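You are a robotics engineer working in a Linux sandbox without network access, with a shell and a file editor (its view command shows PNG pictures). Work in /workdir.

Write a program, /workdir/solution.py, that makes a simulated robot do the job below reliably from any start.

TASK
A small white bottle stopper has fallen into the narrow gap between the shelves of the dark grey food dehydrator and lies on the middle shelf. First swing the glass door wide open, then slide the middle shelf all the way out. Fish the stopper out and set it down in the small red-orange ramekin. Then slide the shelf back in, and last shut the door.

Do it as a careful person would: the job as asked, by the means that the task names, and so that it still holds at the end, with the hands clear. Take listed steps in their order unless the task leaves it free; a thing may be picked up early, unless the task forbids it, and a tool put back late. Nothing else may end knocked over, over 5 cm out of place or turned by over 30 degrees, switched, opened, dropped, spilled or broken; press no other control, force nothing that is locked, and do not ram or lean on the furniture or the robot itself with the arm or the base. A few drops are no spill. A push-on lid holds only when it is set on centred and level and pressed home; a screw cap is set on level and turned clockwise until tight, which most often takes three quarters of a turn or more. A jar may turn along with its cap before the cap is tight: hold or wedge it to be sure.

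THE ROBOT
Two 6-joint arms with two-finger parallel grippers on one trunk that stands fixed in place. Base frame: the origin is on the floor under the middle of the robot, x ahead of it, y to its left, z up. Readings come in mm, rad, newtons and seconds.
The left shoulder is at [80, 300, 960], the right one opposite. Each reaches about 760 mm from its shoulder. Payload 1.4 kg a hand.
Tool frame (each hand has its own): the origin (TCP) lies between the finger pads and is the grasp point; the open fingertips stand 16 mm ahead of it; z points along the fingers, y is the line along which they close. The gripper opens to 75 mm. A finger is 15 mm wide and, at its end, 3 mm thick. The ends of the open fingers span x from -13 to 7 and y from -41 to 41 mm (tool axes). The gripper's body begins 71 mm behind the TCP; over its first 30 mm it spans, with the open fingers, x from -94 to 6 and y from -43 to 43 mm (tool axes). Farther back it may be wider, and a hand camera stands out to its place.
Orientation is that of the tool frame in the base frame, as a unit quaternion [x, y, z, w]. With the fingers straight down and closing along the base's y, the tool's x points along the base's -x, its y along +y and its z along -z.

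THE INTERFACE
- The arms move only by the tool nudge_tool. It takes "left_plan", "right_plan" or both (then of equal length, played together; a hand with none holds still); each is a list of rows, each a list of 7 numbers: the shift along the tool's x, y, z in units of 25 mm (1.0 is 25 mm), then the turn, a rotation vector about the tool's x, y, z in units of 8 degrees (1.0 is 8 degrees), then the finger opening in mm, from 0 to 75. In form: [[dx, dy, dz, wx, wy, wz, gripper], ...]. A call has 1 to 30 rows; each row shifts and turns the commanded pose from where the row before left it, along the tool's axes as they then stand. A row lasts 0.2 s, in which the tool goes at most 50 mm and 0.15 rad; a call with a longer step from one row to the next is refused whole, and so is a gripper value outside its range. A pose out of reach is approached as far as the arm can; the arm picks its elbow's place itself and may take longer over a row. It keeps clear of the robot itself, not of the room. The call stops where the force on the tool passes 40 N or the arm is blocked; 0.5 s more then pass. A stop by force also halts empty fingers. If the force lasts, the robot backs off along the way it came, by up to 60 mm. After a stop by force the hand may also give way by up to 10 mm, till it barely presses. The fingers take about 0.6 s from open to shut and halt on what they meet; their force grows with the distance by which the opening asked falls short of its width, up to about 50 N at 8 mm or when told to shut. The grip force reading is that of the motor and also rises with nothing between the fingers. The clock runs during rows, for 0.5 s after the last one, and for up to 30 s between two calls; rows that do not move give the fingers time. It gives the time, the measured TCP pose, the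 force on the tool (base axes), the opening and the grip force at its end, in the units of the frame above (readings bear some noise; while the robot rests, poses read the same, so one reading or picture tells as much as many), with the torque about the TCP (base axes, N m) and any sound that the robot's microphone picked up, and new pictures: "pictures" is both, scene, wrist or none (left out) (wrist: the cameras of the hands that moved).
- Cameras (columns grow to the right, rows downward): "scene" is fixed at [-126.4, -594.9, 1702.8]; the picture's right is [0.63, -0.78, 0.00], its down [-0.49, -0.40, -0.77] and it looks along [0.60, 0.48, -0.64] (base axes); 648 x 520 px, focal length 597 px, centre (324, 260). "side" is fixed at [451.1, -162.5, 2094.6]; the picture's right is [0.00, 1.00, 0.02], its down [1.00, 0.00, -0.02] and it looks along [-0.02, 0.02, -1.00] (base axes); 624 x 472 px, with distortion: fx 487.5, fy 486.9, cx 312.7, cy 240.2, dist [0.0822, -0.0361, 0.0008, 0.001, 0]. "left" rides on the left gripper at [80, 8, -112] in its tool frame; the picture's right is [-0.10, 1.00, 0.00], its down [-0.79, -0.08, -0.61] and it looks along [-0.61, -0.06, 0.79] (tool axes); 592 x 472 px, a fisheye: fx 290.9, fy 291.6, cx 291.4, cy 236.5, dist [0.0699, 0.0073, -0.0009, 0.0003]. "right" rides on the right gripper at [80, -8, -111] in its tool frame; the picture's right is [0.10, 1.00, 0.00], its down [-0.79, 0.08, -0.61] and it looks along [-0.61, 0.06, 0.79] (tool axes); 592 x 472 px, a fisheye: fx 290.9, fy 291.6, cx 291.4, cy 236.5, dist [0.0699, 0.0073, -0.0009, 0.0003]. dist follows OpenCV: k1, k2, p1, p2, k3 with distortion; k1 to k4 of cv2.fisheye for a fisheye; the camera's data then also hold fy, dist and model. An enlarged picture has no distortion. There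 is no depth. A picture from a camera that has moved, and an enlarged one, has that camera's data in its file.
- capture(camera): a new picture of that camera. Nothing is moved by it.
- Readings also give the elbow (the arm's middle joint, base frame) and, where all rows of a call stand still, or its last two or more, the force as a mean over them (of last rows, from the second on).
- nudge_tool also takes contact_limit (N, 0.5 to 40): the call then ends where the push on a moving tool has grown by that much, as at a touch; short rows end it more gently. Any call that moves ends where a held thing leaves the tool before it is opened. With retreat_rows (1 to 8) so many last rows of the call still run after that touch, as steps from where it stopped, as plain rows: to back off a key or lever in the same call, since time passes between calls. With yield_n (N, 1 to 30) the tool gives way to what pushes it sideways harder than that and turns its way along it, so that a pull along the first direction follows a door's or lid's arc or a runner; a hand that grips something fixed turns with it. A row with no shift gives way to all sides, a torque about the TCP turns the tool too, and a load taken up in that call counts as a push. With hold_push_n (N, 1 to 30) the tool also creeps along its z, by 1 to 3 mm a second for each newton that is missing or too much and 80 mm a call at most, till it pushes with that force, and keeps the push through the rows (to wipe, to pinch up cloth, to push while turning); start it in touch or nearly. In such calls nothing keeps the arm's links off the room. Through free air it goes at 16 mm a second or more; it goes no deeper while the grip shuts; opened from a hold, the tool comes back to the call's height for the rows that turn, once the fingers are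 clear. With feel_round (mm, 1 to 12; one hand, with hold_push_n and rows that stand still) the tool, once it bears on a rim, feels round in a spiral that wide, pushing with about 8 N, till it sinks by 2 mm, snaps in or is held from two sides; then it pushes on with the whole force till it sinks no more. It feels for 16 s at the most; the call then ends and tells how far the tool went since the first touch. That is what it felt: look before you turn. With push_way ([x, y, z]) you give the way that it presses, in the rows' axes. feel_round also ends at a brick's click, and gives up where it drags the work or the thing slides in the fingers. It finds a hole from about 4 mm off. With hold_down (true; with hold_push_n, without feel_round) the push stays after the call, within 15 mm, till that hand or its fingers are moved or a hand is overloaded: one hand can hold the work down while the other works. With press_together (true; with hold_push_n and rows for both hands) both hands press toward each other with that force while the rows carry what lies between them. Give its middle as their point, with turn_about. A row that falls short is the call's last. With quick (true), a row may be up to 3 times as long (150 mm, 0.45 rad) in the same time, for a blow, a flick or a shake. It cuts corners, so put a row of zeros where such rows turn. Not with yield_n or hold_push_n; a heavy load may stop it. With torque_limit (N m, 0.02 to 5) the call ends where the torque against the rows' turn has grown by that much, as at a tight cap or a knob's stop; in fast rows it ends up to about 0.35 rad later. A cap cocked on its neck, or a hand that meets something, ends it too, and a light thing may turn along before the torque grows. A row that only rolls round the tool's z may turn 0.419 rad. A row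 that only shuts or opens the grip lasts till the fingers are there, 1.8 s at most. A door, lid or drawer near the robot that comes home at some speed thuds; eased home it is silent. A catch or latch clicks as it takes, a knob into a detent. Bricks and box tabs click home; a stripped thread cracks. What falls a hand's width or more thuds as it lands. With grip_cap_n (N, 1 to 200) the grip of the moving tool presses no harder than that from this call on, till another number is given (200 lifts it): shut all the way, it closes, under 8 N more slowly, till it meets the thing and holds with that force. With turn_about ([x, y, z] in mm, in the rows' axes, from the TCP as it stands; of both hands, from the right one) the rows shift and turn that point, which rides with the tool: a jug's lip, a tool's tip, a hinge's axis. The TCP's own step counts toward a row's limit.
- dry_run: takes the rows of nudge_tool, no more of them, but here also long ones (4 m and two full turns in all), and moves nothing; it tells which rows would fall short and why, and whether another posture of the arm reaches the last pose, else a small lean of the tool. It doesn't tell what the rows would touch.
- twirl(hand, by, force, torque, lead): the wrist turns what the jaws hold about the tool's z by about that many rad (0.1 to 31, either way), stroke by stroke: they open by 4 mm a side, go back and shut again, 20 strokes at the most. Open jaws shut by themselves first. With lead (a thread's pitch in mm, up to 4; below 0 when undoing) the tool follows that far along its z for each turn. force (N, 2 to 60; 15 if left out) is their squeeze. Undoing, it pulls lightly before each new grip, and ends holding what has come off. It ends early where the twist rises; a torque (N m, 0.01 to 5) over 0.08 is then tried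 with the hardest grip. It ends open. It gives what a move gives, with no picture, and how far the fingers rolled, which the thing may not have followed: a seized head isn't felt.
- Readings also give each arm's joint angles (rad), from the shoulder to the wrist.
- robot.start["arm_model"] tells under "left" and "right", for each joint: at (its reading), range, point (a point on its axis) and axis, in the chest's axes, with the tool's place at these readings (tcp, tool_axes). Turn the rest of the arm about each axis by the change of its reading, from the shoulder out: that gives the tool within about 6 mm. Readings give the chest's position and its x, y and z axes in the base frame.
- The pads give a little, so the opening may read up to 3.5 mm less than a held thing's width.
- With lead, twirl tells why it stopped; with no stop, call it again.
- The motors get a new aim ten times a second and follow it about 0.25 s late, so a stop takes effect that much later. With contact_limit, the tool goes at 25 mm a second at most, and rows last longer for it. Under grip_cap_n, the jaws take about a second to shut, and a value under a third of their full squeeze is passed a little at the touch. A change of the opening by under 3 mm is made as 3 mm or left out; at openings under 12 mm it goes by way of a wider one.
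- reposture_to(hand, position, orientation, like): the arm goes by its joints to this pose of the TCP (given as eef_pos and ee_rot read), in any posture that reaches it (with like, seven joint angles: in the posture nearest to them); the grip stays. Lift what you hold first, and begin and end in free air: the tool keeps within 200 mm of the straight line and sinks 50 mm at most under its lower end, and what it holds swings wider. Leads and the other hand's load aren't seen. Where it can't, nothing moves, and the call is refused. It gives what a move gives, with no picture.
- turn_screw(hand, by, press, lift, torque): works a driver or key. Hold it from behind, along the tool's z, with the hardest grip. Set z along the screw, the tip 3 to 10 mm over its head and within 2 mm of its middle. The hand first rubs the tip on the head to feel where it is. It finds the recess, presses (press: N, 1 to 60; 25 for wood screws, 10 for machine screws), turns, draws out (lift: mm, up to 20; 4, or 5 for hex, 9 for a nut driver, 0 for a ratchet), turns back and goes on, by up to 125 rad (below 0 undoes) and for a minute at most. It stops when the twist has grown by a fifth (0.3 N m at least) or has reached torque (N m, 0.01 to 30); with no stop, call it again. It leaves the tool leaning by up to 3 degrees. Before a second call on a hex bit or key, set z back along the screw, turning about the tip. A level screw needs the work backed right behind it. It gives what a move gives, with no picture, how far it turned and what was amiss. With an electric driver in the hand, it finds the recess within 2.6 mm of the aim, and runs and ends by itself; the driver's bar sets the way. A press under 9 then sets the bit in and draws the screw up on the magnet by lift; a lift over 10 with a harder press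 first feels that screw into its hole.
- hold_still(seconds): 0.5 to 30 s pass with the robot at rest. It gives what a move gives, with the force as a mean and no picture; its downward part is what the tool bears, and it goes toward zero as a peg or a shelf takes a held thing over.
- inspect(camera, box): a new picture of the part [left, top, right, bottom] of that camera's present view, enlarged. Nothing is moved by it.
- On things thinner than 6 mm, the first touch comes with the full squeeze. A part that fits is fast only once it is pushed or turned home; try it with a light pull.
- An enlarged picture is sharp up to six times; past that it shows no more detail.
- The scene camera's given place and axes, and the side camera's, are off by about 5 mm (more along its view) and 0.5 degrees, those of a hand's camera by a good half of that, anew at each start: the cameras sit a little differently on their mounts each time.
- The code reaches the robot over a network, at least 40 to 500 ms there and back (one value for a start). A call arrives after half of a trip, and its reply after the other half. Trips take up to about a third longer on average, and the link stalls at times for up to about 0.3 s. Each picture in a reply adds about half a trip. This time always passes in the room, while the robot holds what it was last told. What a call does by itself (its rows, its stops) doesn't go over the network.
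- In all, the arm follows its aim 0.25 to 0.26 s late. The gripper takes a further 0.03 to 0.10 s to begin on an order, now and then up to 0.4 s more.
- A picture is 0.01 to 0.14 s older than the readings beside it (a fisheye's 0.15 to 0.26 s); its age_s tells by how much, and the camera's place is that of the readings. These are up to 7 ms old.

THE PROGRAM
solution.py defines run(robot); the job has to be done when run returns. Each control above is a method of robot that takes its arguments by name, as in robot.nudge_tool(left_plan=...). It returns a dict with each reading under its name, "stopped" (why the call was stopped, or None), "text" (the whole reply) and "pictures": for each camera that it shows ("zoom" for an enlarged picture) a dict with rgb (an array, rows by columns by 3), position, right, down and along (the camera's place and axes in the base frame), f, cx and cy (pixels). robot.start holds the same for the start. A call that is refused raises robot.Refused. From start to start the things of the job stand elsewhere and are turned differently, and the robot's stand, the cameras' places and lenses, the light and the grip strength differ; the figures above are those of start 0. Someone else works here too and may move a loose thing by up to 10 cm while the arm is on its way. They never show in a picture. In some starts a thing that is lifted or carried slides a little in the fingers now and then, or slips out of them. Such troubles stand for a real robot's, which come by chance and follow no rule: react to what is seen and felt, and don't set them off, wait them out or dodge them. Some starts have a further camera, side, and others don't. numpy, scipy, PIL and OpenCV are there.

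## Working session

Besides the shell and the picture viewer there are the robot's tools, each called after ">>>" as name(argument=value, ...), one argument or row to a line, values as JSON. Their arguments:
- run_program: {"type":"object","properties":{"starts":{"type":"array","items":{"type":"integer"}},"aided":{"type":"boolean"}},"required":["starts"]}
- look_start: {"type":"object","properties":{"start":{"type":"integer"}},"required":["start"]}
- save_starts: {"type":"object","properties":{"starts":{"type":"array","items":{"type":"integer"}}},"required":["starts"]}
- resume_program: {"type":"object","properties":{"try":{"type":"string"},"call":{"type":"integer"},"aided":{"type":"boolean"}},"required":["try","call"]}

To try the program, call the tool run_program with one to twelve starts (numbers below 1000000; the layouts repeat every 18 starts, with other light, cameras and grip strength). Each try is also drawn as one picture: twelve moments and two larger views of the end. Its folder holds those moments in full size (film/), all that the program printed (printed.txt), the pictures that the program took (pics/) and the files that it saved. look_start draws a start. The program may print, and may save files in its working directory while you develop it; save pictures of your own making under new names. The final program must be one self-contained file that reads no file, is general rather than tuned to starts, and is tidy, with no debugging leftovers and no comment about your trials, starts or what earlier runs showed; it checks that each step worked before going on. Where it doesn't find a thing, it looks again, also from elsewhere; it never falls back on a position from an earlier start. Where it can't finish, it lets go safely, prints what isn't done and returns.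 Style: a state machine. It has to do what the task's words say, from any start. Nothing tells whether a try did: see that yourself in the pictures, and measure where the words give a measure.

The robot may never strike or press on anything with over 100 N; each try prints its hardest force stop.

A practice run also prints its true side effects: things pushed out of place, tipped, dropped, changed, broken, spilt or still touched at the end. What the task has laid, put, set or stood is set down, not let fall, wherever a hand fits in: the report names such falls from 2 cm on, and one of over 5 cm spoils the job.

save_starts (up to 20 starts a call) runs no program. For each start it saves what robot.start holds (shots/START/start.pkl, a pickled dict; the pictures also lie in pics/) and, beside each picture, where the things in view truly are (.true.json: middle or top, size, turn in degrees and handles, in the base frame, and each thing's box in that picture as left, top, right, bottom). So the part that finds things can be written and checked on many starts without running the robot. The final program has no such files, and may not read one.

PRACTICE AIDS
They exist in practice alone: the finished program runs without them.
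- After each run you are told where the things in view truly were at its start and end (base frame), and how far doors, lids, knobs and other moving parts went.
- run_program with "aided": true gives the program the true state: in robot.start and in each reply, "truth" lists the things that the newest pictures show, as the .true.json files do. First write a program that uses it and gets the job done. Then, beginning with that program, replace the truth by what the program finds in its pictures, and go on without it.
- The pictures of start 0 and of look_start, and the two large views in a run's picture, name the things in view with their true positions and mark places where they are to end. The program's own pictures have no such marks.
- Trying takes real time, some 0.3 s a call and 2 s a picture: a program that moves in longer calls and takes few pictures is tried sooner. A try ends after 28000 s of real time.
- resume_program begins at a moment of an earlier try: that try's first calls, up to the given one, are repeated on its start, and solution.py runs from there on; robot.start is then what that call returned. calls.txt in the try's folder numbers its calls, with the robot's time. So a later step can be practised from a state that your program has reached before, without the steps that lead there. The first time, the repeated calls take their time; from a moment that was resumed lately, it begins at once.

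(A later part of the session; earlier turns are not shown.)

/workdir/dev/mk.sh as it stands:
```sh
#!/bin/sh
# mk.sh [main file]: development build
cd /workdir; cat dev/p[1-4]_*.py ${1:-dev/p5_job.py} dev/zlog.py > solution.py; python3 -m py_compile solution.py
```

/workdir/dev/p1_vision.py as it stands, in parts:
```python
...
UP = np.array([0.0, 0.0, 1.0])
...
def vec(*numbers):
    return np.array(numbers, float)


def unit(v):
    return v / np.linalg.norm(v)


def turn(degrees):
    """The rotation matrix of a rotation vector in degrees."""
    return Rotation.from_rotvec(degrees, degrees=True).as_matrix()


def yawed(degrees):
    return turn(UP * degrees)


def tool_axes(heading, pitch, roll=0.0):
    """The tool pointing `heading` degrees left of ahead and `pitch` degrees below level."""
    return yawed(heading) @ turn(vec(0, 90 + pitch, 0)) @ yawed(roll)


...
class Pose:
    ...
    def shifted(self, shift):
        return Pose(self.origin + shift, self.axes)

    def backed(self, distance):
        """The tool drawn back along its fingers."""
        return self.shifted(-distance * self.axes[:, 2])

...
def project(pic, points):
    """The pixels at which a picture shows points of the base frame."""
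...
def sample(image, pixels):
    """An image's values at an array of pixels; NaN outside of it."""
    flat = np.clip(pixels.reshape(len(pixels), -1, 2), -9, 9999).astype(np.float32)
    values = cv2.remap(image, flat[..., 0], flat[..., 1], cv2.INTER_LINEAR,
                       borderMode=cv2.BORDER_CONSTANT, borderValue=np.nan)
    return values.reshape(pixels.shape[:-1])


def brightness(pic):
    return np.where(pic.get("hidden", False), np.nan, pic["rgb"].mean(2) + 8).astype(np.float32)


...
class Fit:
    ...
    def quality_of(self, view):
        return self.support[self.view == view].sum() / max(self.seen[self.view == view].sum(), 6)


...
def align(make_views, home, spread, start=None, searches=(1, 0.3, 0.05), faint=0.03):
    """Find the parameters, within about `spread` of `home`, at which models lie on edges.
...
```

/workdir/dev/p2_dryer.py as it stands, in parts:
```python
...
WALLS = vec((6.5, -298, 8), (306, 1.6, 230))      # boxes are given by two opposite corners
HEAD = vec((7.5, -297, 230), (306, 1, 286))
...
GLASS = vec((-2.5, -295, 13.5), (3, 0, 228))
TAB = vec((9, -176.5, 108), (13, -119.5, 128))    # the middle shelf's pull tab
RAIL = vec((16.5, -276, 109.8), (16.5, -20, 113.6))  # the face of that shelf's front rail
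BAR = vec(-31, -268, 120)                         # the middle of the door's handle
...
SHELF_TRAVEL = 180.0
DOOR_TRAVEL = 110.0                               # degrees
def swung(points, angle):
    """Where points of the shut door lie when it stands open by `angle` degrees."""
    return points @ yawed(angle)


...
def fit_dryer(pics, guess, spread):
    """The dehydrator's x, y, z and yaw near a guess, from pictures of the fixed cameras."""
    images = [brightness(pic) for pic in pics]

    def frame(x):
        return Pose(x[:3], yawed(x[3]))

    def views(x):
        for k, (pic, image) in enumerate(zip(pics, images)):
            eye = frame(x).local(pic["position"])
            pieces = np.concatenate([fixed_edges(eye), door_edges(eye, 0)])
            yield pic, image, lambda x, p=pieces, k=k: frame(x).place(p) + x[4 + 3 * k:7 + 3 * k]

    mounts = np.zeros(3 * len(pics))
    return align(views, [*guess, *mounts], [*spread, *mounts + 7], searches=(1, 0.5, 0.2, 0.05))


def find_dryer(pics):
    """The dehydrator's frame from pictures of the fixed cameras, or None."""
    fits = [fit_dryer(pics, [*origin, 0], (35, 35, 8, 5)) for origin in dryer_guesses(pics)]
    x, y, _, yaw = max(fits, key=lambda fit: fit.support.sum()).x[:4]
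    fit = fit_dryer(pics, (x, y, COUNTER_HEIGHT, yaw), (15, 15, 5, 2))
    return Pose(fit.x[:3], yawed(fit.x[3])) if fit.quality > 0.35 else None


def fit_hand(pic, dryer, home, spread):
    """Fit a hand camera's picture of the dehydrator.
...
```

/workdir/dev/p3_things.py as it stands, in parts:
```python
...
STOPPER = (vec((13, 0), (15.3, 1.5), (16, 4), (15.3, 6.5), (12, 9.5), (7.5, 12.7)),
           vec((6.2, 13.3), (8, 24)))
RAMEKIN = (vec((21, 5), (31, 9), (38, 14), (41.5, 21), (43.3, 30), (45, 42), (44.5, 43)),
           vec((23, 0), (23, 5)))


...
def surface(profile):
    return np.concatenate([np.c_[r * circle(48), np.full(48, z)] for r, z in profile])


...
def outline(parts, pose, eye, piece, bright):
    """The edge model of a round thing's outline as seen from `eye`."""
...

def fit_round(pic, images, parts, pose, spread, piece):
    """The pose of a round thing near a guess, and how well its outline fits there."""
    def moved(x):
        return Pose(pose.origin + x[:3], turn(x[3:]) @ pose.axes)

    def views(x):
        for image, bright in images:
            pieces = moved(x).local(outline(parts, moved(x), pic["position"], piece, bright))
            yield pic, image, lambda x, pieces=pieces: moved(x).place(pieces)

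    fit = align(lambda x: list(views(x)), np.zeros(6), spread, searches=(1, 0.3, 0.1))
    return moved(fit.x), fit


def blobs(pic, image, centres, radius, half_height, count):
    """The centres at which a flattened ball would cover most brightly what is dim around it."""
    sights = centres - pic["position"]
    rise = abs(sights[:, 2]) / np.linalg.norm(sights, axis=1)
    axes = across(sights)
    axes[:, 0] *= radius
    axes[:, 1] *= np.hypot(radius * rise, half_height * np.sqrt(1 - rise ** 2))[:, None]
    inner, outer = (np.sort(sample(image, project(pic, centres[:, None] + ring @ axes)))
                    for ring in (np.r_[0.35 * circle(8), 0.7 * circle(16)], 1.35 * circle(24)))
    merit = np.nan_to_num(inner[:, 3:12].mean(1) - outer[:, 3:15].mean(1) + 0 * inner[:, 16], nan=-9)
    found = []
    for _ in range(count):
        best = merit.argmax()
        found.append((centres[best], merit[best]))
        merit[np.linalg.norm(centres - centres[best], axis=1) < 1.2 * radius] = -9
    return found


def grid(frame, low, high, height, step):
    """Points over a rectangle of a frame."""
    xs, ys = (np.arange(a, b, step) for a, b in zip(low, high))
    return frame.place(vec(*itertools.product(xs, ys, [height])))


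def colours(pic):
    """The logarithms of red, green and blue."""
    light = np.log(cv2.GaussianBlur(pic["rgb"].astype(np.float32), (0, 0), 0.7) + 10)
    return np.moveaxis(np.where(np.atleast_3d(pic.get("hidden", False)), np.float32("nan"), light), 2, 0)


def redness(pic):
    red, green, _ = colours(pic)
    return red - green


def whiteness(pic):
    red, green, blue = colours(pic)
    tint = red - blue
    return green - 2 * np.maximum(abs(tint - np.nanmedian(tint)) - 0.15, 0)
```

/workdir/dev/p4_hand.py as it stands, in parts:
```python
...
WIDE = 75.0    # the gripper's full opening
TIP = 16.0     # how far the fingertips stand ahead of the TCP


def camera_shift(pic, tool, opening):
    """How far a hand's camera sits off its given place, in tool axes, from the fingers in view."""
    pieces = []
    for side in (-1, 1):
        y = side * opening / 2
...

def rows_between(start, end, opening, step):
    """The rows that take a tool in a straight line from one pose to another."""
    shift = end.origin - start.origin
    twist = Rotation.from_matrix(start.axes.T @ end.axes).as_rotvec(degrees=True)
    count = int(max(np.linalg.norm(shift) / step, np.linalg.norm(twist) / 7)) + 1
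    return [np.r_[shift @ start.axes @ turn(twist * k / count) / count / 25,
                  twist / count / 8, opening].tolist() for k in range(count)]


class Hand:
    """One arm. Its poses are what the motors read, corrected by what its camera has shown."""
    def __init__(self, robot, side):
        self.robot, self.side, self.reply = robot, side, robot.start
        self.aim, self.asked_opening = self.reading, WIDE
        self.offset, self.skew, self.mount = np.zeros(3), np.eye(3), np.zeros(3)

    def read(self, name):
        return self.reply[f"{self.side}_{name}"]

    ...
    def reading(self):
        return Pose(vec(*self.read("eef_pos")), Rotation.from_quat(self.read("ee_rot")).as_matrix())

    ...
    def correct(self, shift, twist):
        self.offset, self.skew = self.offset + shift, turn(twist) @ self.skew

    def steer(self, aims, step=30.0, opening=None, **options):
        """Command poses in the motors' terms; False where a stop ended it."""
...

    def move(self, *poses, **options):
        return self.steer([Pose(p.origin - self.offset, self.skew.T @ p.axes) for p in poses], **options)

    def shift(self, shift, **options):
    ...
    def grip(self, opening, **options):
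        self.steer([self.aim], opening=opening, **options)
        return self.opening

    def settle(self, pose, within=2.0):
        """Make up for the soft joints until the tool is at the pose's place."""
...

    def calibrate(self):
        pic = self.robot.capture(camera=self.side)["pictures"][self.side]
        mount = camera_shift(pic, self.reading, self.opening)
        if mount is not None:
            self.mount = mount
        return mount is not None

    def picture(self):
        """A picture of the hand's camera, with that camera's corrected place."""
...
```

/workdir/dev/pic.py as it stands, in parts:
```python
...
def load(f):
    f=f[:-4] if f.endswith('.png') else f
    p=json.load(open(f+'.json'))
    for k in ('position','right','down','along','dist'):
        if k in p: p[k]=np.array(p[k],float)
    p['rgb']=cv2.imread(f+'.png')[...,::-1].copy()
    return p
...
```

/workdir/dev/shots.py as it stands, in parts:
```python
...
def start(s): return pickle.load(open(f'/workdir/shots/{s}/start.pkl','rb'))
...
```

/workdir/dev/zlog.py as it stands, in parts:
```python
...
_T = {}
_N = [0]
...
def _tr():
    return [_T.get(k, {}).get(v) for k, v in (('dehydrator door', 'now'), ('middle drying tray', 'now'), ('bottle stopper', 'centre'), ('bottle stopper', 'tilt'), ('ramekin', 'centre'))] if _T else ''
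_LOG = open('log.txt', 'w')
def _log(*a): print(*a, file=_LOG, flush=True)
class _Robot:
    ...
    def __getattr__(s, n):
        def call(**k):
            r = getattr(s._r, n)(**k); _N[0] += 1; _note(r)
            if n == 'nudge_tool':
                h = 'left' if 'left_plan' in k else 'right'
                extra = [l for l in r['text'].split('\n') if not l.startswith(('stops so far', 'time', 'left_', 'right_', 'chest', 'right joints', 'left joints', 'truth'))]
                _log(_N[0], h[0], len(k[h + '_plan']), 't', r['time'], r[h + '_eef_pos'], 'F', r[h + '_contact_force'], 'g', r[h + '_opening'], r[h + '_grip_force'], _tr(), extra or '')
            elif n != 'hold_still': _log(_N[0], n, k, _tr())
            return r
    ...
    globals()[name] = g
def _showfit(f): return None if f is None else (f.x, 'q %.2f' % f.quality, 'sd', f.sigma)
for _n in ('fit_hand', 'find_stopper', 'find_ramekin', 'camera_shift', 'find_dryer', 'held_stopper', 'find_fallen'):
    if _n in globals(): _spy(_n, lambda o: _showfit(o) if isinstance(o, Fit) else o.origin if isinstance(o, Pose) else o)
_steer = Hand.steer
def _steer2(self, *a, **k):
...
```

```bash
cd /workdir; python3 - <<'E'
s=open('dev/p3_things.py').read()
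s=s.replace("vec((6.2, 13.3), (8, 24)))","vec((5.7, 10), (8, 24)))")
s=s.replace('''RAMEKIN = (vec((21, 5), (31, 9), (38, 14), (41.5, 21), (43.3, 30), (45, 42), (44.5, 43)),
           vec((23, 0), (23, 5)))
''','''RAMEKIN = (vec((21, 5), (30.5, 9), (37, 14), (40.7, 21), (42.5, 30), (44.5, 42), (44.5, 43)),
           vec((22.5, 0), (22.5, 7)))
''')
a=s.index('def fit_round'); b=s.index('def blobs')
s=s[:a]+'''def fit_round(pic, models, pose, spread):
    """The pose of a thing near a guess, and the fit. Models are pairs (image, edges(pose))."""
    def moved(x):
        return Pose(pose.origin + x[:3], turn(x[3:]) @ pose.axes)

    def views(x):
        return [(pic, image, lambda x, pieces=moved(x).local(edges(moved(x))): moved(x).place(pieces))
                for image, edges in models]

    fit = align(views, np.zeros(6), spread, searches=(1, 0.3, 0.1))
    return moved(fit.x), fit


'''+s[b:]
s+='''

def fit_ramekin(pic, place, spread):
    def rim(pose):
        points = pose.place(surface(RAMEKIN[0][-1:]))
        return np.stack([points, np.roll(points, 1, 0), points], 1)

    models = [(1 + redness(pic), lambda pose: outline(RAMEKIN, pose, pic["position"], 6, True)),
              (brightness(pic), lambda pose: outline(RAMEKIN, pose, pic["position"], 6, False)),
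              (brightness(pic), rim)]
    return fit_round(pic, models, Pose(place, np.eye(3)), (*spread, 1, 1, 0.01))


def ramekin_guesses(pic, places):
    """Those of some places on the counter where a picture shows a red thing of the right size."""
    return [(centre - 24 * UP, merit)
            for centre, merit in blobs(pic, redness(pic), places + 24 * UP, 44, 20, 2) if merit > 0.2]


def find_ramekin(pic, places):
    """Where the ramekin stands, from a hand camera's picture, or None."""
    eye = pic["position"]
    fits = [fit_ramekin(pic, eye + (guess - eye) * nearer, (12, 12, 6))
            for guess, _ in ramekin_guesses(pic, places) for nearer in (1, 0.9, 0.8)]
    pose, fit = max(fits, key=lambda found: found[1].quality, default=(None, None))
    return pose.origin if fits and fit.quality > 0.45 else None


def find_clutter(pic, places):
    """Those of some places on the counter that a picture doesn't show to be bare."""
    red, _, blue = colours(pic)
    tint = sample(cv2.GaussianBlur(red - blue, (0, 0), 2), project(pic, places + 10 * UP))
    return places[~(abs(tint - np.nanmedian(tint)) < 0.25)]


def fit_stopper(pic, pose, spread):
    models = [(brightness(pic), lambda pose: outline(STOPPER, pose, pic["position"], 4, False))]
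    return fit_round(pic, models, pose, spread)


def find_stopper(pic, places):
    """The pose of the stopper if it stands on one of some places, or None."""
    fits = [fit_stopper(pic, Pose(centre - 5 * UP, np.eye(3)), (6, 6, 2.5, 1, 1, 0.01))
            for centre, _ in blobs(pic, whiteness(pic), places + 5 * UP, 15.5, 5.5, 8)]
    pose, fit = max(fits, key=lambda found: found[1].quality)
    return pose if fit.quality > 0.68 else None


'''
open('dev/p3_things.py','w').write(s)
s=open('dev/p4_hand.py').read()
s=s.replace('''def rows_between(''','''def hand_points(side, opening):
    """Points on the skin of a hand, in tool axes: of its fingers, and of its body and camera."""
    z = np.arange(TIP, -63, -3)
    under, top, thick = (np.interp(z, (-50, -20, 5, 16), sizes)
                         for sizes in ((7, 7, 7, 3), (-94, -42, -18, -9), (26, 12, 4.5, 3)))
    fingers = np.concatenate([np.c_[x, sign * (opening / 2 + y), z] for sign in (-1, 1)
                              for x, y in ((under, 0 * z), (under, thick), (top, thick))])
    body = vec(*itertools.product((-94, -44, 7), (-45, 0, 45), (-68, -90)))
    camera = vec(*itertools.product((-11, 11), repeat=3)) @ turn(vec(0, 38, 0))
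    return fingers, np.r_[body, camera + [87, 8 if side == "left" else -8, -120.5]]


def rows_between(''')
s=s.replace('''    def move(self, *poses, **options):
        return self.steer([Pose(p.origin - self.offset, self.skew.T @ p.axes) for p in poses], **options)
''','''    def aim_for(self, pose):
        return Pose(pose.origin - self.offset, self.skew.T @ pose.axes)

    def move(self, *poses, **options):
        return self.steer([self.aim_for(pose) for pose in poses], **options)

    def travel(self, *poses, **options):
        """A move through free air, which nothing should stop."""
        if not self.move(*poses, **options) and self.reply["stopped"]:
            raise Setback(f"the {self.side} hand was stopped: {self.reply['stopped']}")

    def reaches(self, pose):
        """Whether a pose is in reach, with some room to make up for the soft joints."""
        rows = rows_between(self.aim, self.aim_for(pose.shifted(5 * unit(pose.origin - self.shoulder))),
                            self.asked_opening, 100)
        return "fall short" not in self.robot.dry_run(**{f"{self.side}_plan": rows})["text"]

    def heading_to(self, point):
        x, y, _ = point - self.shoulder
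        return np.degrees(np.arctan2(y, x))
''')
s=s.replace('''    def calibrate(self):''','''    def lean(self, way, home):
        """Press on along a direction, a little at a time, until home(gains so far) holds."""
        gains = []
        while not home(gains) and self.lag @ way < HARDEST_PUSH and len(gains) < 16:
            before = self.reading.origin
            if not self.shift(5 * way, step=2.6):
                break
            gains.append((self.reading.origin - before) @ way)

    def calibrate(self):''')
s=s.replace('''        self.offset, self.skew, self.mount = np.zeros(3), np.eye(3), np.zeros(3)
''','''        self.offset, self.skew, self.mount = np.zeros(3), np.eye(3), np.zeros(3)
        self.shoulder = vec(*robot.start["chest position"]) + [80, 300 if side == "left" else -300, 0]
''')
s=s.replace('''TIP = 16.0     # how far the fingertips stand ahead of the TCP
''','''TIP = 16.0     # how far the fingertips stand ahead of the TCP
HARDEST_PUSH = 28.0


class Setback(Exception):
    """A step that did not go as planned."""
''')
open('dev/p4_hand.py','w').write(s)
E
cat > dev/p5_job.py <<'E'


# ------------------------------------------------------------------ the job

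SHELF_TOP = 112.0
STEM_IN_HAND = vec(-1.5, 0, 9)   # where the top of the stopper's stem is held, in tool axes


class State(Enum):
    SURVEY = "find the dehydrator"
    PULL_DOOR = "pull the door ajar"
    PUSH_DOOR = "swing the door wide open"
    PULL_SHELF = "slide the middle shelf out"
    PICK = "take the stopper"
    PLACE = "set the stopper down in the ramekin"
    PUSH_SHELF = "slide the shelf back in"
    SWING_DOOR = "swing the door back"
    SHUT_DOOR = "shut the door"
    DONE = "done"


def stalled(gains):
    return len(gains) >= 2 and max(gains[-2:]) < 2


def box_distance(points, low, high):
    return np.linalg.norm(np.maximum(np.maximum(low - points, points - high), 0), axis=1).min()


class Job:
    def __init__(self, robot):
        self.robot, self.left, self.right = robot, Hand(robot, "left"), Hand(robot, "right")
        self.dryer, self.door, self.shelf = None, 0.0, 0.0
        self.ramekin, self.held = None, None

    # places

    def at(self, point, *angles):
        """A tool pose in the dehydrator's frame."""
        return self.dryer @ Pose(vec(*point), tool_axes(*angles))

    def at_door(self, angle, out, radius, height, *angles):
        """A tool pose `out` before the door's glass and `radius` from its hinge."""
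        return self.at(swung(vec(-out, -radius, height), angle), *angles)

    def room(self, hand, pose, opening):
        """How far a hand, but for its fingertips, would be from the dehydrator and the counter."""
        points = np.concatenate(hand_points(hand.side, opening))
        points = self.dryer.local(pose.place(points[points[:, 2] < -15]))
        out = vec(self.shelf, 0, 0)
        return min(box_distance(points, WALLS[0], HEAD[1]), box_distance(points, *TAB - out),
                   box_distance(points, RAIL[0] - out, RAIL[1] + [200, 0, 0]),
                   box_distance(swung(points, -self.door), *GLASS))

    def counter(self, step):
        """Places at the counter's height that the right hand might reach."""
        places = grid(Pose(self.dryer.origin, np.eye(3)), (-250, -1000), (450, 400), 0, step)
        local = self.dryer.local(places)[:, :2]
        inside = ((local > WALLS[0, :2] - 25) & (local < WALLS[1, :2] + 25)).all(1)
        return places[~inside & (np.linalg.norm(places - self.right.shoulder, axis=1) < 880)]

    # looking

    def fixed_pictures(self):
        return [self.robot.capture(camera=name)["pictures"][name]
                for name in ("scene", "side") if name in self.robot.start["pictures"]]

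    def look(self, hand, doubt=1.0, door=0.1, shelf=0.1):
        """Correct a hand, the door's angle and the shelf's place by that hand's picture."""
        pic, unsure = hand.picture(), vec(12, 12, 12, 3, 3, 3)
        home, spread = np.r_[np.zeros(6), self.door, self.shelf], np.r_[unsure * doubt, door, shelf]
        fit = fit_hand(pic, self.dryer, home, spread)
        if fit.quality_of(0) < 0.42:
            fit = max((fit_hand(pic, self.dryer, home + np.r_[shift, np.zeros(5)], [*unsure * 1.3, door, shelf])
                       for shift in np.r_[np.zeros((1, 3)), 30 * np.eye(3), -30 * np.eye(3)]),
                      key=lambda fit: fit.quality)
        if fit.quality_of(0) < 0.42:
            raise Setback(f"the {hand.side} hand's camera doesn't make out the dehydrator")
        for view, travel in ((1, DOOR_TRAVEL), (2, SHELF_TRAVEL)):
            if spread[5 + view] > 1 and fit.quality_of(view) < 0.45:
                part = np.arange(8) == 5 + view
                near = np.where(part, travel / 25, np.r_[unsure / 10, 0.1, 0.1])
                fit = max([fit, *(fit_hand(pic, self.dryer, np.where(part, value, fit.x), near)
                                  for value in np.linspace(0, travel, 12))],
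                          key=lambda fit: fit.quality_of(view))
        hand.correct(fit.x[:3], fit.x[3:6])
        self.door, self.shelf = np.clip(fit.x[6:], 0, (DOOR_TRAVEL, SHELF_TRAVEL))
        return corrected(pic, fit.x[:3], fit.x[3:6])

    # the states

    def survey(self):
        for hand in (self.left, self.right):
            hand.calibrate()
        pics = [pic for name, pic in self.robot.start["pictures"].items() if name in ("scene", "side")]
        self.dryer = find_dryer(pics)
        if self.dryer is None:
            raise Setback("the cameras don't show the dehydrator")
        guesses = [guess for pic in pics for guess in ramekin_guesses(pic, self.counter(8))]
        self.ramekin = max(guesses, key=lambda guess: guess[1])[0]
        for hand in (self.left, self.right):
            hand.travel(Pose(vec(*hand.pose.origin[:2], self.dryer.origin[2] + 120), tool_axes(0, 80)))
        self.left.travel(Pose(self.left.shoulder + [140, 240, 190], tool_axes(50, 50)))
        return State.PULL_DOOR

    def pull_door(self):
        hand, radius = self.right, -BAR[1]
        hand.travel(self.at_door(0, 150, 255, 125, 0, 25), opening=44)
        self.look(hand, 1.3)
        hand.travel(self.at_door(0, 90, radius, 112, 0, 25))
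        self.look(hand, 0.4)
        grasp = self.at_door(0, 35, radius, 112, 0, 25)
        hand.travel(grasp, step=12)
        hand.settle(grasp, 3)
        if not 5 < hand.grip(0) < 16:
            raise Setback("the door's handle isn't between the fingers")
        hand.move(*[self.at_door(angle, 31, radius, 112, 0, 25).shifted([-4, 0, 0])
                    for angle in np.linspace(2, 42, 21)])
        self.door = 40.0
        hand.grip(30)
        hand.shift(self.dryer.axes @ [-45, 0, 0], step=12)
        hand.travel(self.at_door(40, 45, 350, 125, 5, 35), self.at_door(40, 0, 365, 130, 10, 35),
                    self.at_door(40, -85, 360, 140, 25, 35), opening=0)
        self.look(hand, 0.6, door=4)
        return State.PUSH_DOOR

    def push_door(self):
        hand = self.right
        hand.travel(self.at_door(self.door, -85, 250, 140, 45, 22))
        hand.move(*[self.at_door(angle, -23, 250, 140, np.interp(angle, (50, 110), (52, 62)), 22)
                    for angle in np.linspace(self.door, DOOR_TRAVEL + 2, 25)])
        self.door = DOOR_TRAVEL - 1
        hand.travel(self.at_door(95, -50, 250, 140, 55, 25), self.at((-170, -170, 150), 40, 30), opening=52)
        self.look(hand, 0.6, door=4)
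        return State.PULL_SHELF if self.door > DOOR_TRAVEL - 3 else State.PUSH_DOOR

    def pull_shelf(self):
        hand, way = self.right, -self.dryer.axes[:, 0]
        grasp = self.at(TAB.mean(0) - [self.shelf, 0, 0], 20, 0, 90)
        hand.travel(grasp.backed(130).shifted(15 * UP), opening=52)
        self.look(hand)
        hand.travel(grasp.backed(50))
        self.look(hand, 0.3)
        hand.travel(grasp, step=10)
        hand.settle(grasp, 3)
        if not 14 < hand.grip(0) < 26:
            raise Setback("the shelf's tab isn't between the fingers")
        hand.shift((SHELF_TRAVEL - self.shelf - 5) * way, step=10)
        hand.lean(way, stalled)
        self.shelf = SHELF_TRAVEL
        hand.shift(-max(hand.lag @ way - 6, 0) * way, step=8)
        hand.grip(52)
        hand.travel(hand.pose.backed(40), step=12)
        hand.travel(self.at((-215, -165, 205), 25, 0, 90), self.at((-170, -185, 200), 35, 35), opening=40)
        self.look(hand, shelf=3)
        return State.PICK if self.shelf > SHELF_TRAVEL - 4 else State.PULL_SHELF

    def stem_grasp(self, stopper):
        hand, top = self.right, stopper.origin + 24 * UP
        for pitch, swing in itertools.product((45, 40, 35, 30, 25), (0, -15, -30)):
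            axes = tool_axes(hand.heading_to(top) + 5 + swing, pitch)
            grasp = Pose(top - axes @ STEM_IN_HAND, axes)
            if self.room(hand, grasp, 40) > 8 and hand.reaches(grasp.shifted(25 * UP).backed(15)) \
                    and hand.reaches(grasp):
                return grasp
        raise Setback("the stopper lies out of reach")

    def pick(self):
        hand = self.right
        shelf = grid(self.dryer, (25 - self.shelf, -275), (20, -20), SHELF_TOP, 3)
        stopper = find_stopper(self.look(hand, 0.3), shelf)
        if stopper is None:
            raise Setback("the stopper isn't to be seen on the shelf")
        for _ in range(3):
            grasp, before = self.stem_grasp(stopper), stopper
            hand.travel(grasp.shifted(25 * UP).backed(15), opening=40, step=20)
            stopper = find_stopper(self.look(hand, 0.4), shelf)
            if stopper is None:
                raise Setback("the stopper is lost from view")
            if np.linalg.norm(stopper.origin - before.origin) < 15:
                break
        for last in (False, True):
            grasp = Pose(stopper.origin + 24 * UP - hand.pose.axes @ STEM_IN_HAND, grasp.axes)
            if not last:
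                hand.travel(grasp.shifted(2 * UP), step=8)
            hand.settle(grasp, 1.5)
            if not last:
                seen, fit = fit_stopper(hand.picture(), stopper, (3, 3, 2, 1, 1, 0.01))
                stopper = seen if fit.quality > 0.5 else stopper
        self.held = Pose(hand.pose.local(stopper.origin), hand.pose.axes.T @ stopper.axes)
        hand.grip(0, grip_cap_n=20)
        hand.shift(45 * UP, step=10)
        if not 10 < hand.opening < 34:
            raise Setback("the stopper isn't between the fingers")
        return State.PLACE

    def lowered(self, pose, clutter):
        """The pose moved up or down to where the stopper touches the ramekin or the hand nearly does."""
        fingers, rest = hand_points("right", self.right.opening + 10)
        stopper = self.held.place(np.concatenate([surface(part) for part in STOPPER]))
        lifts = []
        for points, margin in ((fingers, 3.5), (rest, 5), (stopper, -1)):
            points = pose.place(points)
            radius = np.linalg.norm((points - self.ramekin)[:, :2], axis=1)
            ground = np.interp(radius, (20, 30, 37, 40, 49, 50), (10, 14, 24, 43, 43, 0))
            near = np.linalg.norm((points[:, None] - clutter)[..., :2], axis=2) < 15
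            ground = np.where(near.any(1) & (radius > 90), 19, ground)
            lifts.append((self.ramekin[2] + ground + margin - points[:, 2]).max())
        return pose.shifted(max(lifts) * UP)

    def over_ramekin(self, heading, pitch, roll, short):
        axes = tool_axes(heading, pitch, roll)
        middle = self.ramekin + yawed(heading) @ [-short, 0, 35]
        return Pose(middle - axes @ self.held.place(8 * UP), axes)

    def release_pose(self, clutter):
        hand = self.right
        heading = next((heading for heading in hand.heading_to(self.ramekin) + np.arange(0, 30, 6)
                        if self.room(hand, self.over_ramekin(heading, 25, 0, 0), 30) > 12), None)
        ladder = ((40, 0), (35, 0), (31, 0), (28, 2), (26, 5), (24, 7), (22, 9), (20, 11), (18, 13),
                  (15, 14), (12, 15), (8, 17), (4, 20))
        for pitch, short in ladder if heading is not None else ():
            pose = min((self.lowered(self.over_ramekin(heading, pitch, roll, short), clutter)
                        for roll in (0, -10, 10, -20, 20, -30, 30, -40, 40)),
                       key=lambda pose: round(pose.origin[2] / 2))
            if hand.reaches(pose.shifted(15 * UP)):
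                return pose
        raise Setback("the ramekin stands out of reach")

    def view_ramekin(self, back, height, pitch):
        hand = self.right
        heading = hand.heading_to(self.ramekin)
        hand.travel(Pose(self.ramekin + yawed(heading) @ [-back, 0, height], tool_axes(heading, pitch)))
        return self.spot_ramekin()

    def spot_ramekin(self):
        pic = self.right.picture()
        found = find_ramekin(pic, grid(Pose(self.ramekin, np.eye(3)), (-150, -150), (150, 150), 0, 6))
        if found is None:
            raise Setback("the ramekin isn't to be seen")
        self.ramekin = found
        return pic

    def place(self):
        hand = self.right
        hand.travel(self.at((-130, -380, 175), 10, 45))
        pic = self.view_ramekin(210, 150, 45)
        clutter = find_clutter(pic, grid(Pose(self.ramekin, np.eye(3)), (-260, -200), (0, 200), 0, 10))
        self.view_ramekin(90, 105, 35)
        for _ in range(3):
            pose, before = self.release_pose(clutter), self.ramekin
            hover = Pose(vec(*pose.origin[:2], max(pose.origin[2] + 12, self.ramekin[2] + 82)), pose.axes)
            hand.travel(hover, step=15)
            self.spot_ramekin()
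            if np.linalg.norm(self.ramekin - before) < 12:
                break
        place = pose.origin + self.ramekin - before
        pose = self.lowered(Pose(place, hand.pose.axes), clutter)
        hand.shift(pose.origin - hand.pose.origin, step=6)
        hand.settle(pose)
        _log('RELEASE', pose.origin - self.ramekin, hand.pose.origin - self.ramekin, np.subtract(_T['bottle stopper']['centre'], _T['ramekin']['centre']), hand.pose.place(self.held.place(12 * UP)) - self.ramekin - 21.5 * UP)
        hand.picture()
        hand.grip(hand.opening + 12)
        hand.shift(40 * UP - 15 * yawed(hand.heading_to(self.ramekin))[:, 0], step=10)
        self.view_ramekin(130, 180, 45)
        return State.PUSH_SHELF

    def push_shelf(self):
        hand, way = self.right, self.dryer.axes[:, 0]

        def touch(out):
            return self.at((TAB[0, 0] - out, *TAB.mean(0)[1:]), 20, 15).backed(TIP)

        hand.travel(self.at((-215, -380, 190), 20, 35), self.at((-235, -185, 165), 25, 30), opening=0, grip_cap_n=200)
        self.look(hand, shelf=3)
        hand.travel(touch(self.shelf + 25))
        self.look(hand, 0.4, shelf=2)
        hand.travel(touch(self.shelf + 12), step=10)
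        hand.settle(touch(self.shelf + 12), 3)
        hand.shift((self.shelf + 7) * way, step=10)
        hand.lean(way, stalled)
        self.shelf = 0.0
        hand.travel(touch(50), self.at((-170, -170, 150), 40, 30))
        self.look(hand, 0.6, door=3, shelf=3)
        return State.SWING_DOOR if self.shelf < 3 else State.PUSH_SHELF

    def swing_door(self):
        hand = self.left

        def touch(angle, out=4):
            return self.at_door(angle, out, 245, 200, *(np.interp(angle, (30, 110), ends)
                                                        for ends in ((-45, -58), (20, 28)))).backed(TIP)

        self.right.travel(self.at((-200, -420, 210), 15, 35))
        hand.travel(self.at_door(self.door, 130, 250, 210, -30, 30), opening=0)
        self.look(hand, 1.3, door=2)
        hand.travel(touch(self.door, 30))
        hand.move(*[touch(angle) for angle in np.linspace(self.door, 30, 28)])
        self.door = 31.0
        hand.travel(touch(40, 40), self.at_door(75, 60, 250, 220, -45, 30))
        self.look(hand, 0.6, door=4)
        hand.travel(Pose(hand.shoulder + [200, 100, 200], tool_axes(0, 50)))
        return State.SHUT_DOOR if self.door < 45 else State.SWING_DOOR

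    def shut_door(self):
        hand = self.right

        def touch(angle, out=4):
            return self.at_door(angle, out, 262, 200, *(np.interp(angle, (0, 30), ends)
                                                        for ends in ((5, 10), (15, 22)))).backed(TIP)

        hand.travel(self.at_door(self.door, 70, 320, 200, 20, 30), opening=0)
        self.look(hand, 0.8, door=3)
        hand.travel(touch(self.door, 30))
        hand.move(*[touch(angle) for angle in np.linspace(self.door, 3, 14)])
        hand.lean(self.dryer.axes[:, 0], lambda gains: "click" in hand.reply["text"])
        self.door = 0.0
        hand.travel(touch(0, 50), self.at((-150, -330, 170), 25, 30))
        self.look(hand, 0.6, door=2)
        return State.DONE if self.door < 1.5 else State.SHUT_DOOR


def run(robot):
    job, state, visits = Job(robot), State.SURVEY, Counter()
    while state is not State.DONE:
        visits[state] += 1
        _log('==', state)
        if visits[state] > 2:
            print('gave up', state)
            return
        try:
            state = getattr(job, state.name.lower())()
        except Setback as setback:
            print(state, setback)
            return
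    print('done')
E
python3 - <<'E'
s=open('/workdir/dev/p2_dryer.py').read()
s=s.rstrip('\n')+'''


def corrected(pic, shift, twist):
    """A hand camera's picture once its hand is known to be shifted and turned by so much."""
    tool, spin = pic["tool"], turn(twist)
    return dict(pic, position=tool.origin + shift + spin @ (pic["position"] - tool.origin),
                tool=Pose(tool.origin + shift, spin @ tool.axes),
                **{axis: spin @ pic[axis] for axis in ("right", "down", "along")})


'''
open('/workdir/dev/p2_dryer.py','w').write(s)
s=open('/workdir/dev/zlog.py').read()
s=s.replace("def _showfit(f): return None if f is None else (f.x, 'q %.2f' % f.quality, 'sd', f.sigma)","def _showfit(f): return '%s q %.2f %s' % (f.x, f.quality, [round(float(f.quality_of(i)), 2) for i in range(f.view.max() + 1)])")
s=s.replace("'held_stopper', 'find_fallen')","'find_clutter', 'find_fallen')")
s=s.replace("o.origin if isinstance(o, Pose) else o)","o.origin if isinstance(o, Pose) else len(o) if getattr(o, 'ndim', 0) == 2 else o)")
s=s.replace("elif n != 'hold_still': _log(_N[0], n, k, _tr())","elif n == 'dry_run': _log(_N[0], n, 'short' if 'fall short' in r['text'] else 'ok')\n            elif n != 'hold_still': _log(_N[0], n, k, _tr())")
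s=s.replace("_steer = Hand.steer","_fs = fit_stopper\ndef fit_stopper(*a):\n    p, f = _fs(*a)\n    if f.quality > .55: _log('       fit_stopper', p.origin, 'tilt', p.axes[:, 2] * 10, 'q %.2f' % f.quality)\n    return p, f\n_fr = fit_ramekin\ndef fit_ramekin(*a):\n    p, f = _fr(*a); _log('       fit_ramekin', p.origin, _showfit(f)); return p, f\n_steer = Hand.steer")
open('/workdir/dev/zlog.py','w').write(s)
E
sh dev/mk.sh; python3 -c "
import pickle; st=pickle.load(open('shots/0/start.pkl','rb')); print(list(st)); print({k:type(v) for k,v in st['pictures']['scene'].items()})"
```

```text
['stopped', 'text', 'time', 'left_eef_pos', 'left_ee_rot', 'left_contact_force', 'left_ft_torque', 'left_opening', 'left_grip_force', 'left_joint angles', 'left_elbow', 'right_eef_pos', 'right_ee_rot', 'right_contact_force', 'right_ft_torque', 'right_opening', 'right_grip_force', 'right_joint angles', 'right_elbow', 'chest position', 'chest axes', 'pictures', 'arm_model']
{'position': <class 'numpy.ndarray'>, 'right': <class 'numpy.ndarray'>, 'down': <class 'numpy.ndarray'>, 'along': <class 'numpy.ndarray'>, 'f': <class 'float'>, 'cx': <class 'float'>, 'cy': <class 'float'>, 'age_s': <class 'float'>, 'rgb': <class 'numpy.ndarray'>}
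```

>>> run_program(
  starts=[0,16],
  aided=true,
)

```text
start 0: the program ran to its end; ended at 223 s after 125 calls; force stops 0; side effects: none; picture: runs/015_start0/film.png
truly, at the start (base frame, mm): dehydrator door middle [586.0, -24.0, 1034.0], turned to 0.0 degrees (shut 0.0, open 110.0); middle drying tray middle [711.0, -20.0, 1024.0], slid to 0.0 (shut 0.0, open 180.0); bottle stopper middle [647.0, -20.0, 1038.0], turned 90.0 degrees; ramekin middle [761.0, -391.0, 935.0], turned 144.0 degrees; apple ring middle [506.0, -326.0, 928.0], turned -90.0 degrees; apple ring middle [506.0, -254.0, 928.0], turned -90.0 degrees; blue fruit board middle [542.0, -290.0, 919.0], turned -90.0 degrees; apple ring middle [578.0, -326.0, 928.0], turned -90.0 degrees; apple ring middle [578.0, -254.0, 928.0], turned -90.0 degrees; linen chest top drawer middle [607.0, 296.0, 768.0], slid to 0.0 (shut 0.0, open 400.0); bowl cabinet drawer middle [608.0, -221.0, 769.0], slid to 0.0 (shut 0.0, open 400.0); popcorn bowl middle [642.0, 310.0, 960.0], turned -90.0 degrees; smoothie glass middle [480.0, 630.0, 979.0], turned 90.0 degrees; linen chest second drawer middle [607.0, 296.0, 603.0], slid to -0.0 (shut 0.0, open 400.0); strawberry middle [-19.0, -594.0, 934.0], turned 46.0 degrees
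truly, at the end (base frame, mm): dehydrator door middle [586.0, -24.0, 1034.0], turned to -0.0 degrees (shut 0.0, open 110.0); middle drying tray middle [711.0, -20.0, 1024.0], slid to 0.0 (shut 0.0, open 180.0); bottle stopper middle [763.0, -397.0, 933.0], turned 49.0 degrees; ramekin middle [761.0, -391.0, 935.0], turned 144.0 degrees; apple ring middle [506.0, -254.0, 928.0], turned -90.0 degrees; apple ring middle [506.0, -326.0, 928.0], turned -90.0 degrees; blue fruit board middle [542.0, -290.0, 919.0], turned -90.0 degrees; apple ring middle [578.0, -254.0, 928.0], turned -90.0 degrees; apple ring middle [578.0, -326.0, 928.0], turned -90.0 degrees; dehydrator power key middle [589.0, 30.0, 1171.0], slid to -0.0 (shut 0.0, open 3.0); top drying tray middle [711.0, -20.0, 1084.0], slid to 0.0 (shut 0.0, open 180.0); bottom drying tray middle [711.0, -20.0, 964.0], slid to 0.0 (shut 0.0, open 180.0); smoothie glass middle [480.0, 630.0, 979.0], turned 90.0 degrees; bowl cabinet drawer middle [608.0, -221.0, 769.0], slid to 0.0 (shut 0.0, open 400.0); food dehydrator middle [742.0, -20.0, 1056.0], turned -90.0 degrees; popcorn bowl middle [642.0, 310.0, 960.0], turned -90.0 degrees
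truly, parts that move: dehydrator door turns from 0 (shut) to 110 (open) degrees: 0 at the start, 0 to 110 on the way, -0 at the end; middle drying tray slides from 0 (shut) to 180 (open) mm: 0 at the start, 0 to 180 on the way, 0 at the end; linen chest top drawer slides from 0 (shut) to 400 (open) mm: 0 at the start, 0 to 0 on the way, 0 at the end; bowl cabinet drawer slides from 0 (shut) to 400 (open) mm: 0 at the start, 0 to 0 on the way, 0 at the end; linen chest second drawer slides from 0 (shut) to 400 (open) mm: -0 at the start, -0 to -0 on the way, -0 at the end; dehydrator power key slides from 0 (shut) to 3 (open) mm: -0 at the start, -0 to -0 on the way, -0 at the end; stand mixer beater turns from 0 (shut) to 180 (open) degrees: 0 at the start, 0 to 0 on the way, 0 at the end; top drying tray slides from 0 (shut) to 180 (open) mm: 0 at the start, 0 to 0 on the way, 0 at the end
done

start 16: the program ran to its end; ended at 231 s after 183 calls; force stops 0; side effects: none; picture: runs/015_start16/film.png
truly, at the start (base frame, mm): dehydrator door middle [686.0, -24.0, 1034.0], turned to 0.0 degrees (shut 0.0, open 110.0); middle drying tray middle [811.0, -20.0, 1024.0], slid to 0.0 (shut 0.0, open 180.0); bottle stopper middle [747.0, -20.0, 1038.0], turned 90.0 degrees; ramekin middle [816.0, -400.0, 935.0], turned 179.0 degrees; apple ring middle [606.0, -326.0, 928.0], turned -90.0 degrees; apple ring middle [606.0, -254.0, 928.0], turned -90.0 degrees; blue fruit board middle [642.0, -290.0, 919.0], turned -90.0 degrees; apple ring middle [678.0, -326.0, 928.0], turned -90.0 degrees; apple ring middle [678.0, -254.0, 928.0], turned -90.0 degrees; linen chest top drawer middle [707.0, 296.0, 768.0], slid to 0.0 (shut 0.0, open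 400.0); bowl cabinet drawer middle [708.0, -221.0, 769.0], slid to 0.0 (shut 0.0, open 400.0); popcorn bowl middle [742.0, 310.0, 960.0], turned -90.0 degrees; smoothie glass middle [580.0, 630.0, 979.0], turned 90.0 degrees; linen chest second drawer middle [707.0, 296.0, 603.0], slid to -0.0 (shut 0.0, open 400.0)
truly, at the end (base frame, mm): dehydrator door middle [686.0, -24.0, 1034.0], turned to 0.0 degrees (shut 0.0, open 110.0); middle drying tray middle [811.0, -20.0, 1024.0], slid to 0.0 (shut 0.0, open 180.0); bottle stopper middle [820.0, -407.0, 933.0], turned 21.0 degrees; ramekin middle [816.0, -400.0, 935.0], turned 179.0 degrees; apple ring middle [606.0, -254.0, 928.0], turned -90.0 degrees; apple ring middle [606.0, -326.0, 928.0], turned -90.0 degrees; blue fruit board middle [642.0, -290.0, 919.0], turned -90.0 degrees; apple ring middle [678.0, -254.0, 928.0], turned -90.0 degrees; apple ring middle [678.0, -326.0, 928.0], turned -90.0 degrees; dehydrator power key middle [689.0, 30.0, 1171.0], slid to -0.0 (shut 0.0, open 3.0); top drying tray middle [811.0, -20.0, 1084.0], slid to 0.0 (shut 0.0, open 180.0); bottom drying tray middle [811.0, -20.0, 964.0], slid to 0.0 (shut 0.0, open 180.0); bowl cabinet drawer middle [708.0, -221.0, 769.0], slid to 0.0 (shut 0.0, open 400.0); food dehydrator middle [842.0, -20.0, 1056.0], turned -90.0 degrees; smoothie glass middle [580.0, 630.0, 979.0], turned 90.0 degrees
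truly, parts that move: dehydrator door turns from 0 (shut) to 110 (open) degrees: 0 at the start, 0 to 110 on the way, 0 at the end; middle drying tray slides from 0 (shut) to 180 (open) mm: 0 at the start, 0 to 180 on the way, 0 at the end; linen chest top drawer slides from 0 (shut) to 400 (open) mm: 0 at the start, 0 to 0 on the way, 0 at the end; bowl cabinet drawer slides from 0 (shut) to 400 (open) mm: 0 at the start, 0 to 0 on the way, 0 at the end; linen chest second drawer slides from 0 (shut) to 400 (open) mm: -0 at the start, -0 to -0 on the way, -0 at the end; dehydrator power key slides from 0 (shut) to 3 (open) mm: -0 at the start, -0 to -0 on the way, -0 at the end; top drying tray slides from 0 (shut) to 180 (open) mm: 0 at the start, 0 to 0 on the way, 0 at the end; bottom drying tray slides from 0 (shut) to 180 (open) mm: 0 at the start, 0 to 0 on the way, 0 at the end
done
```

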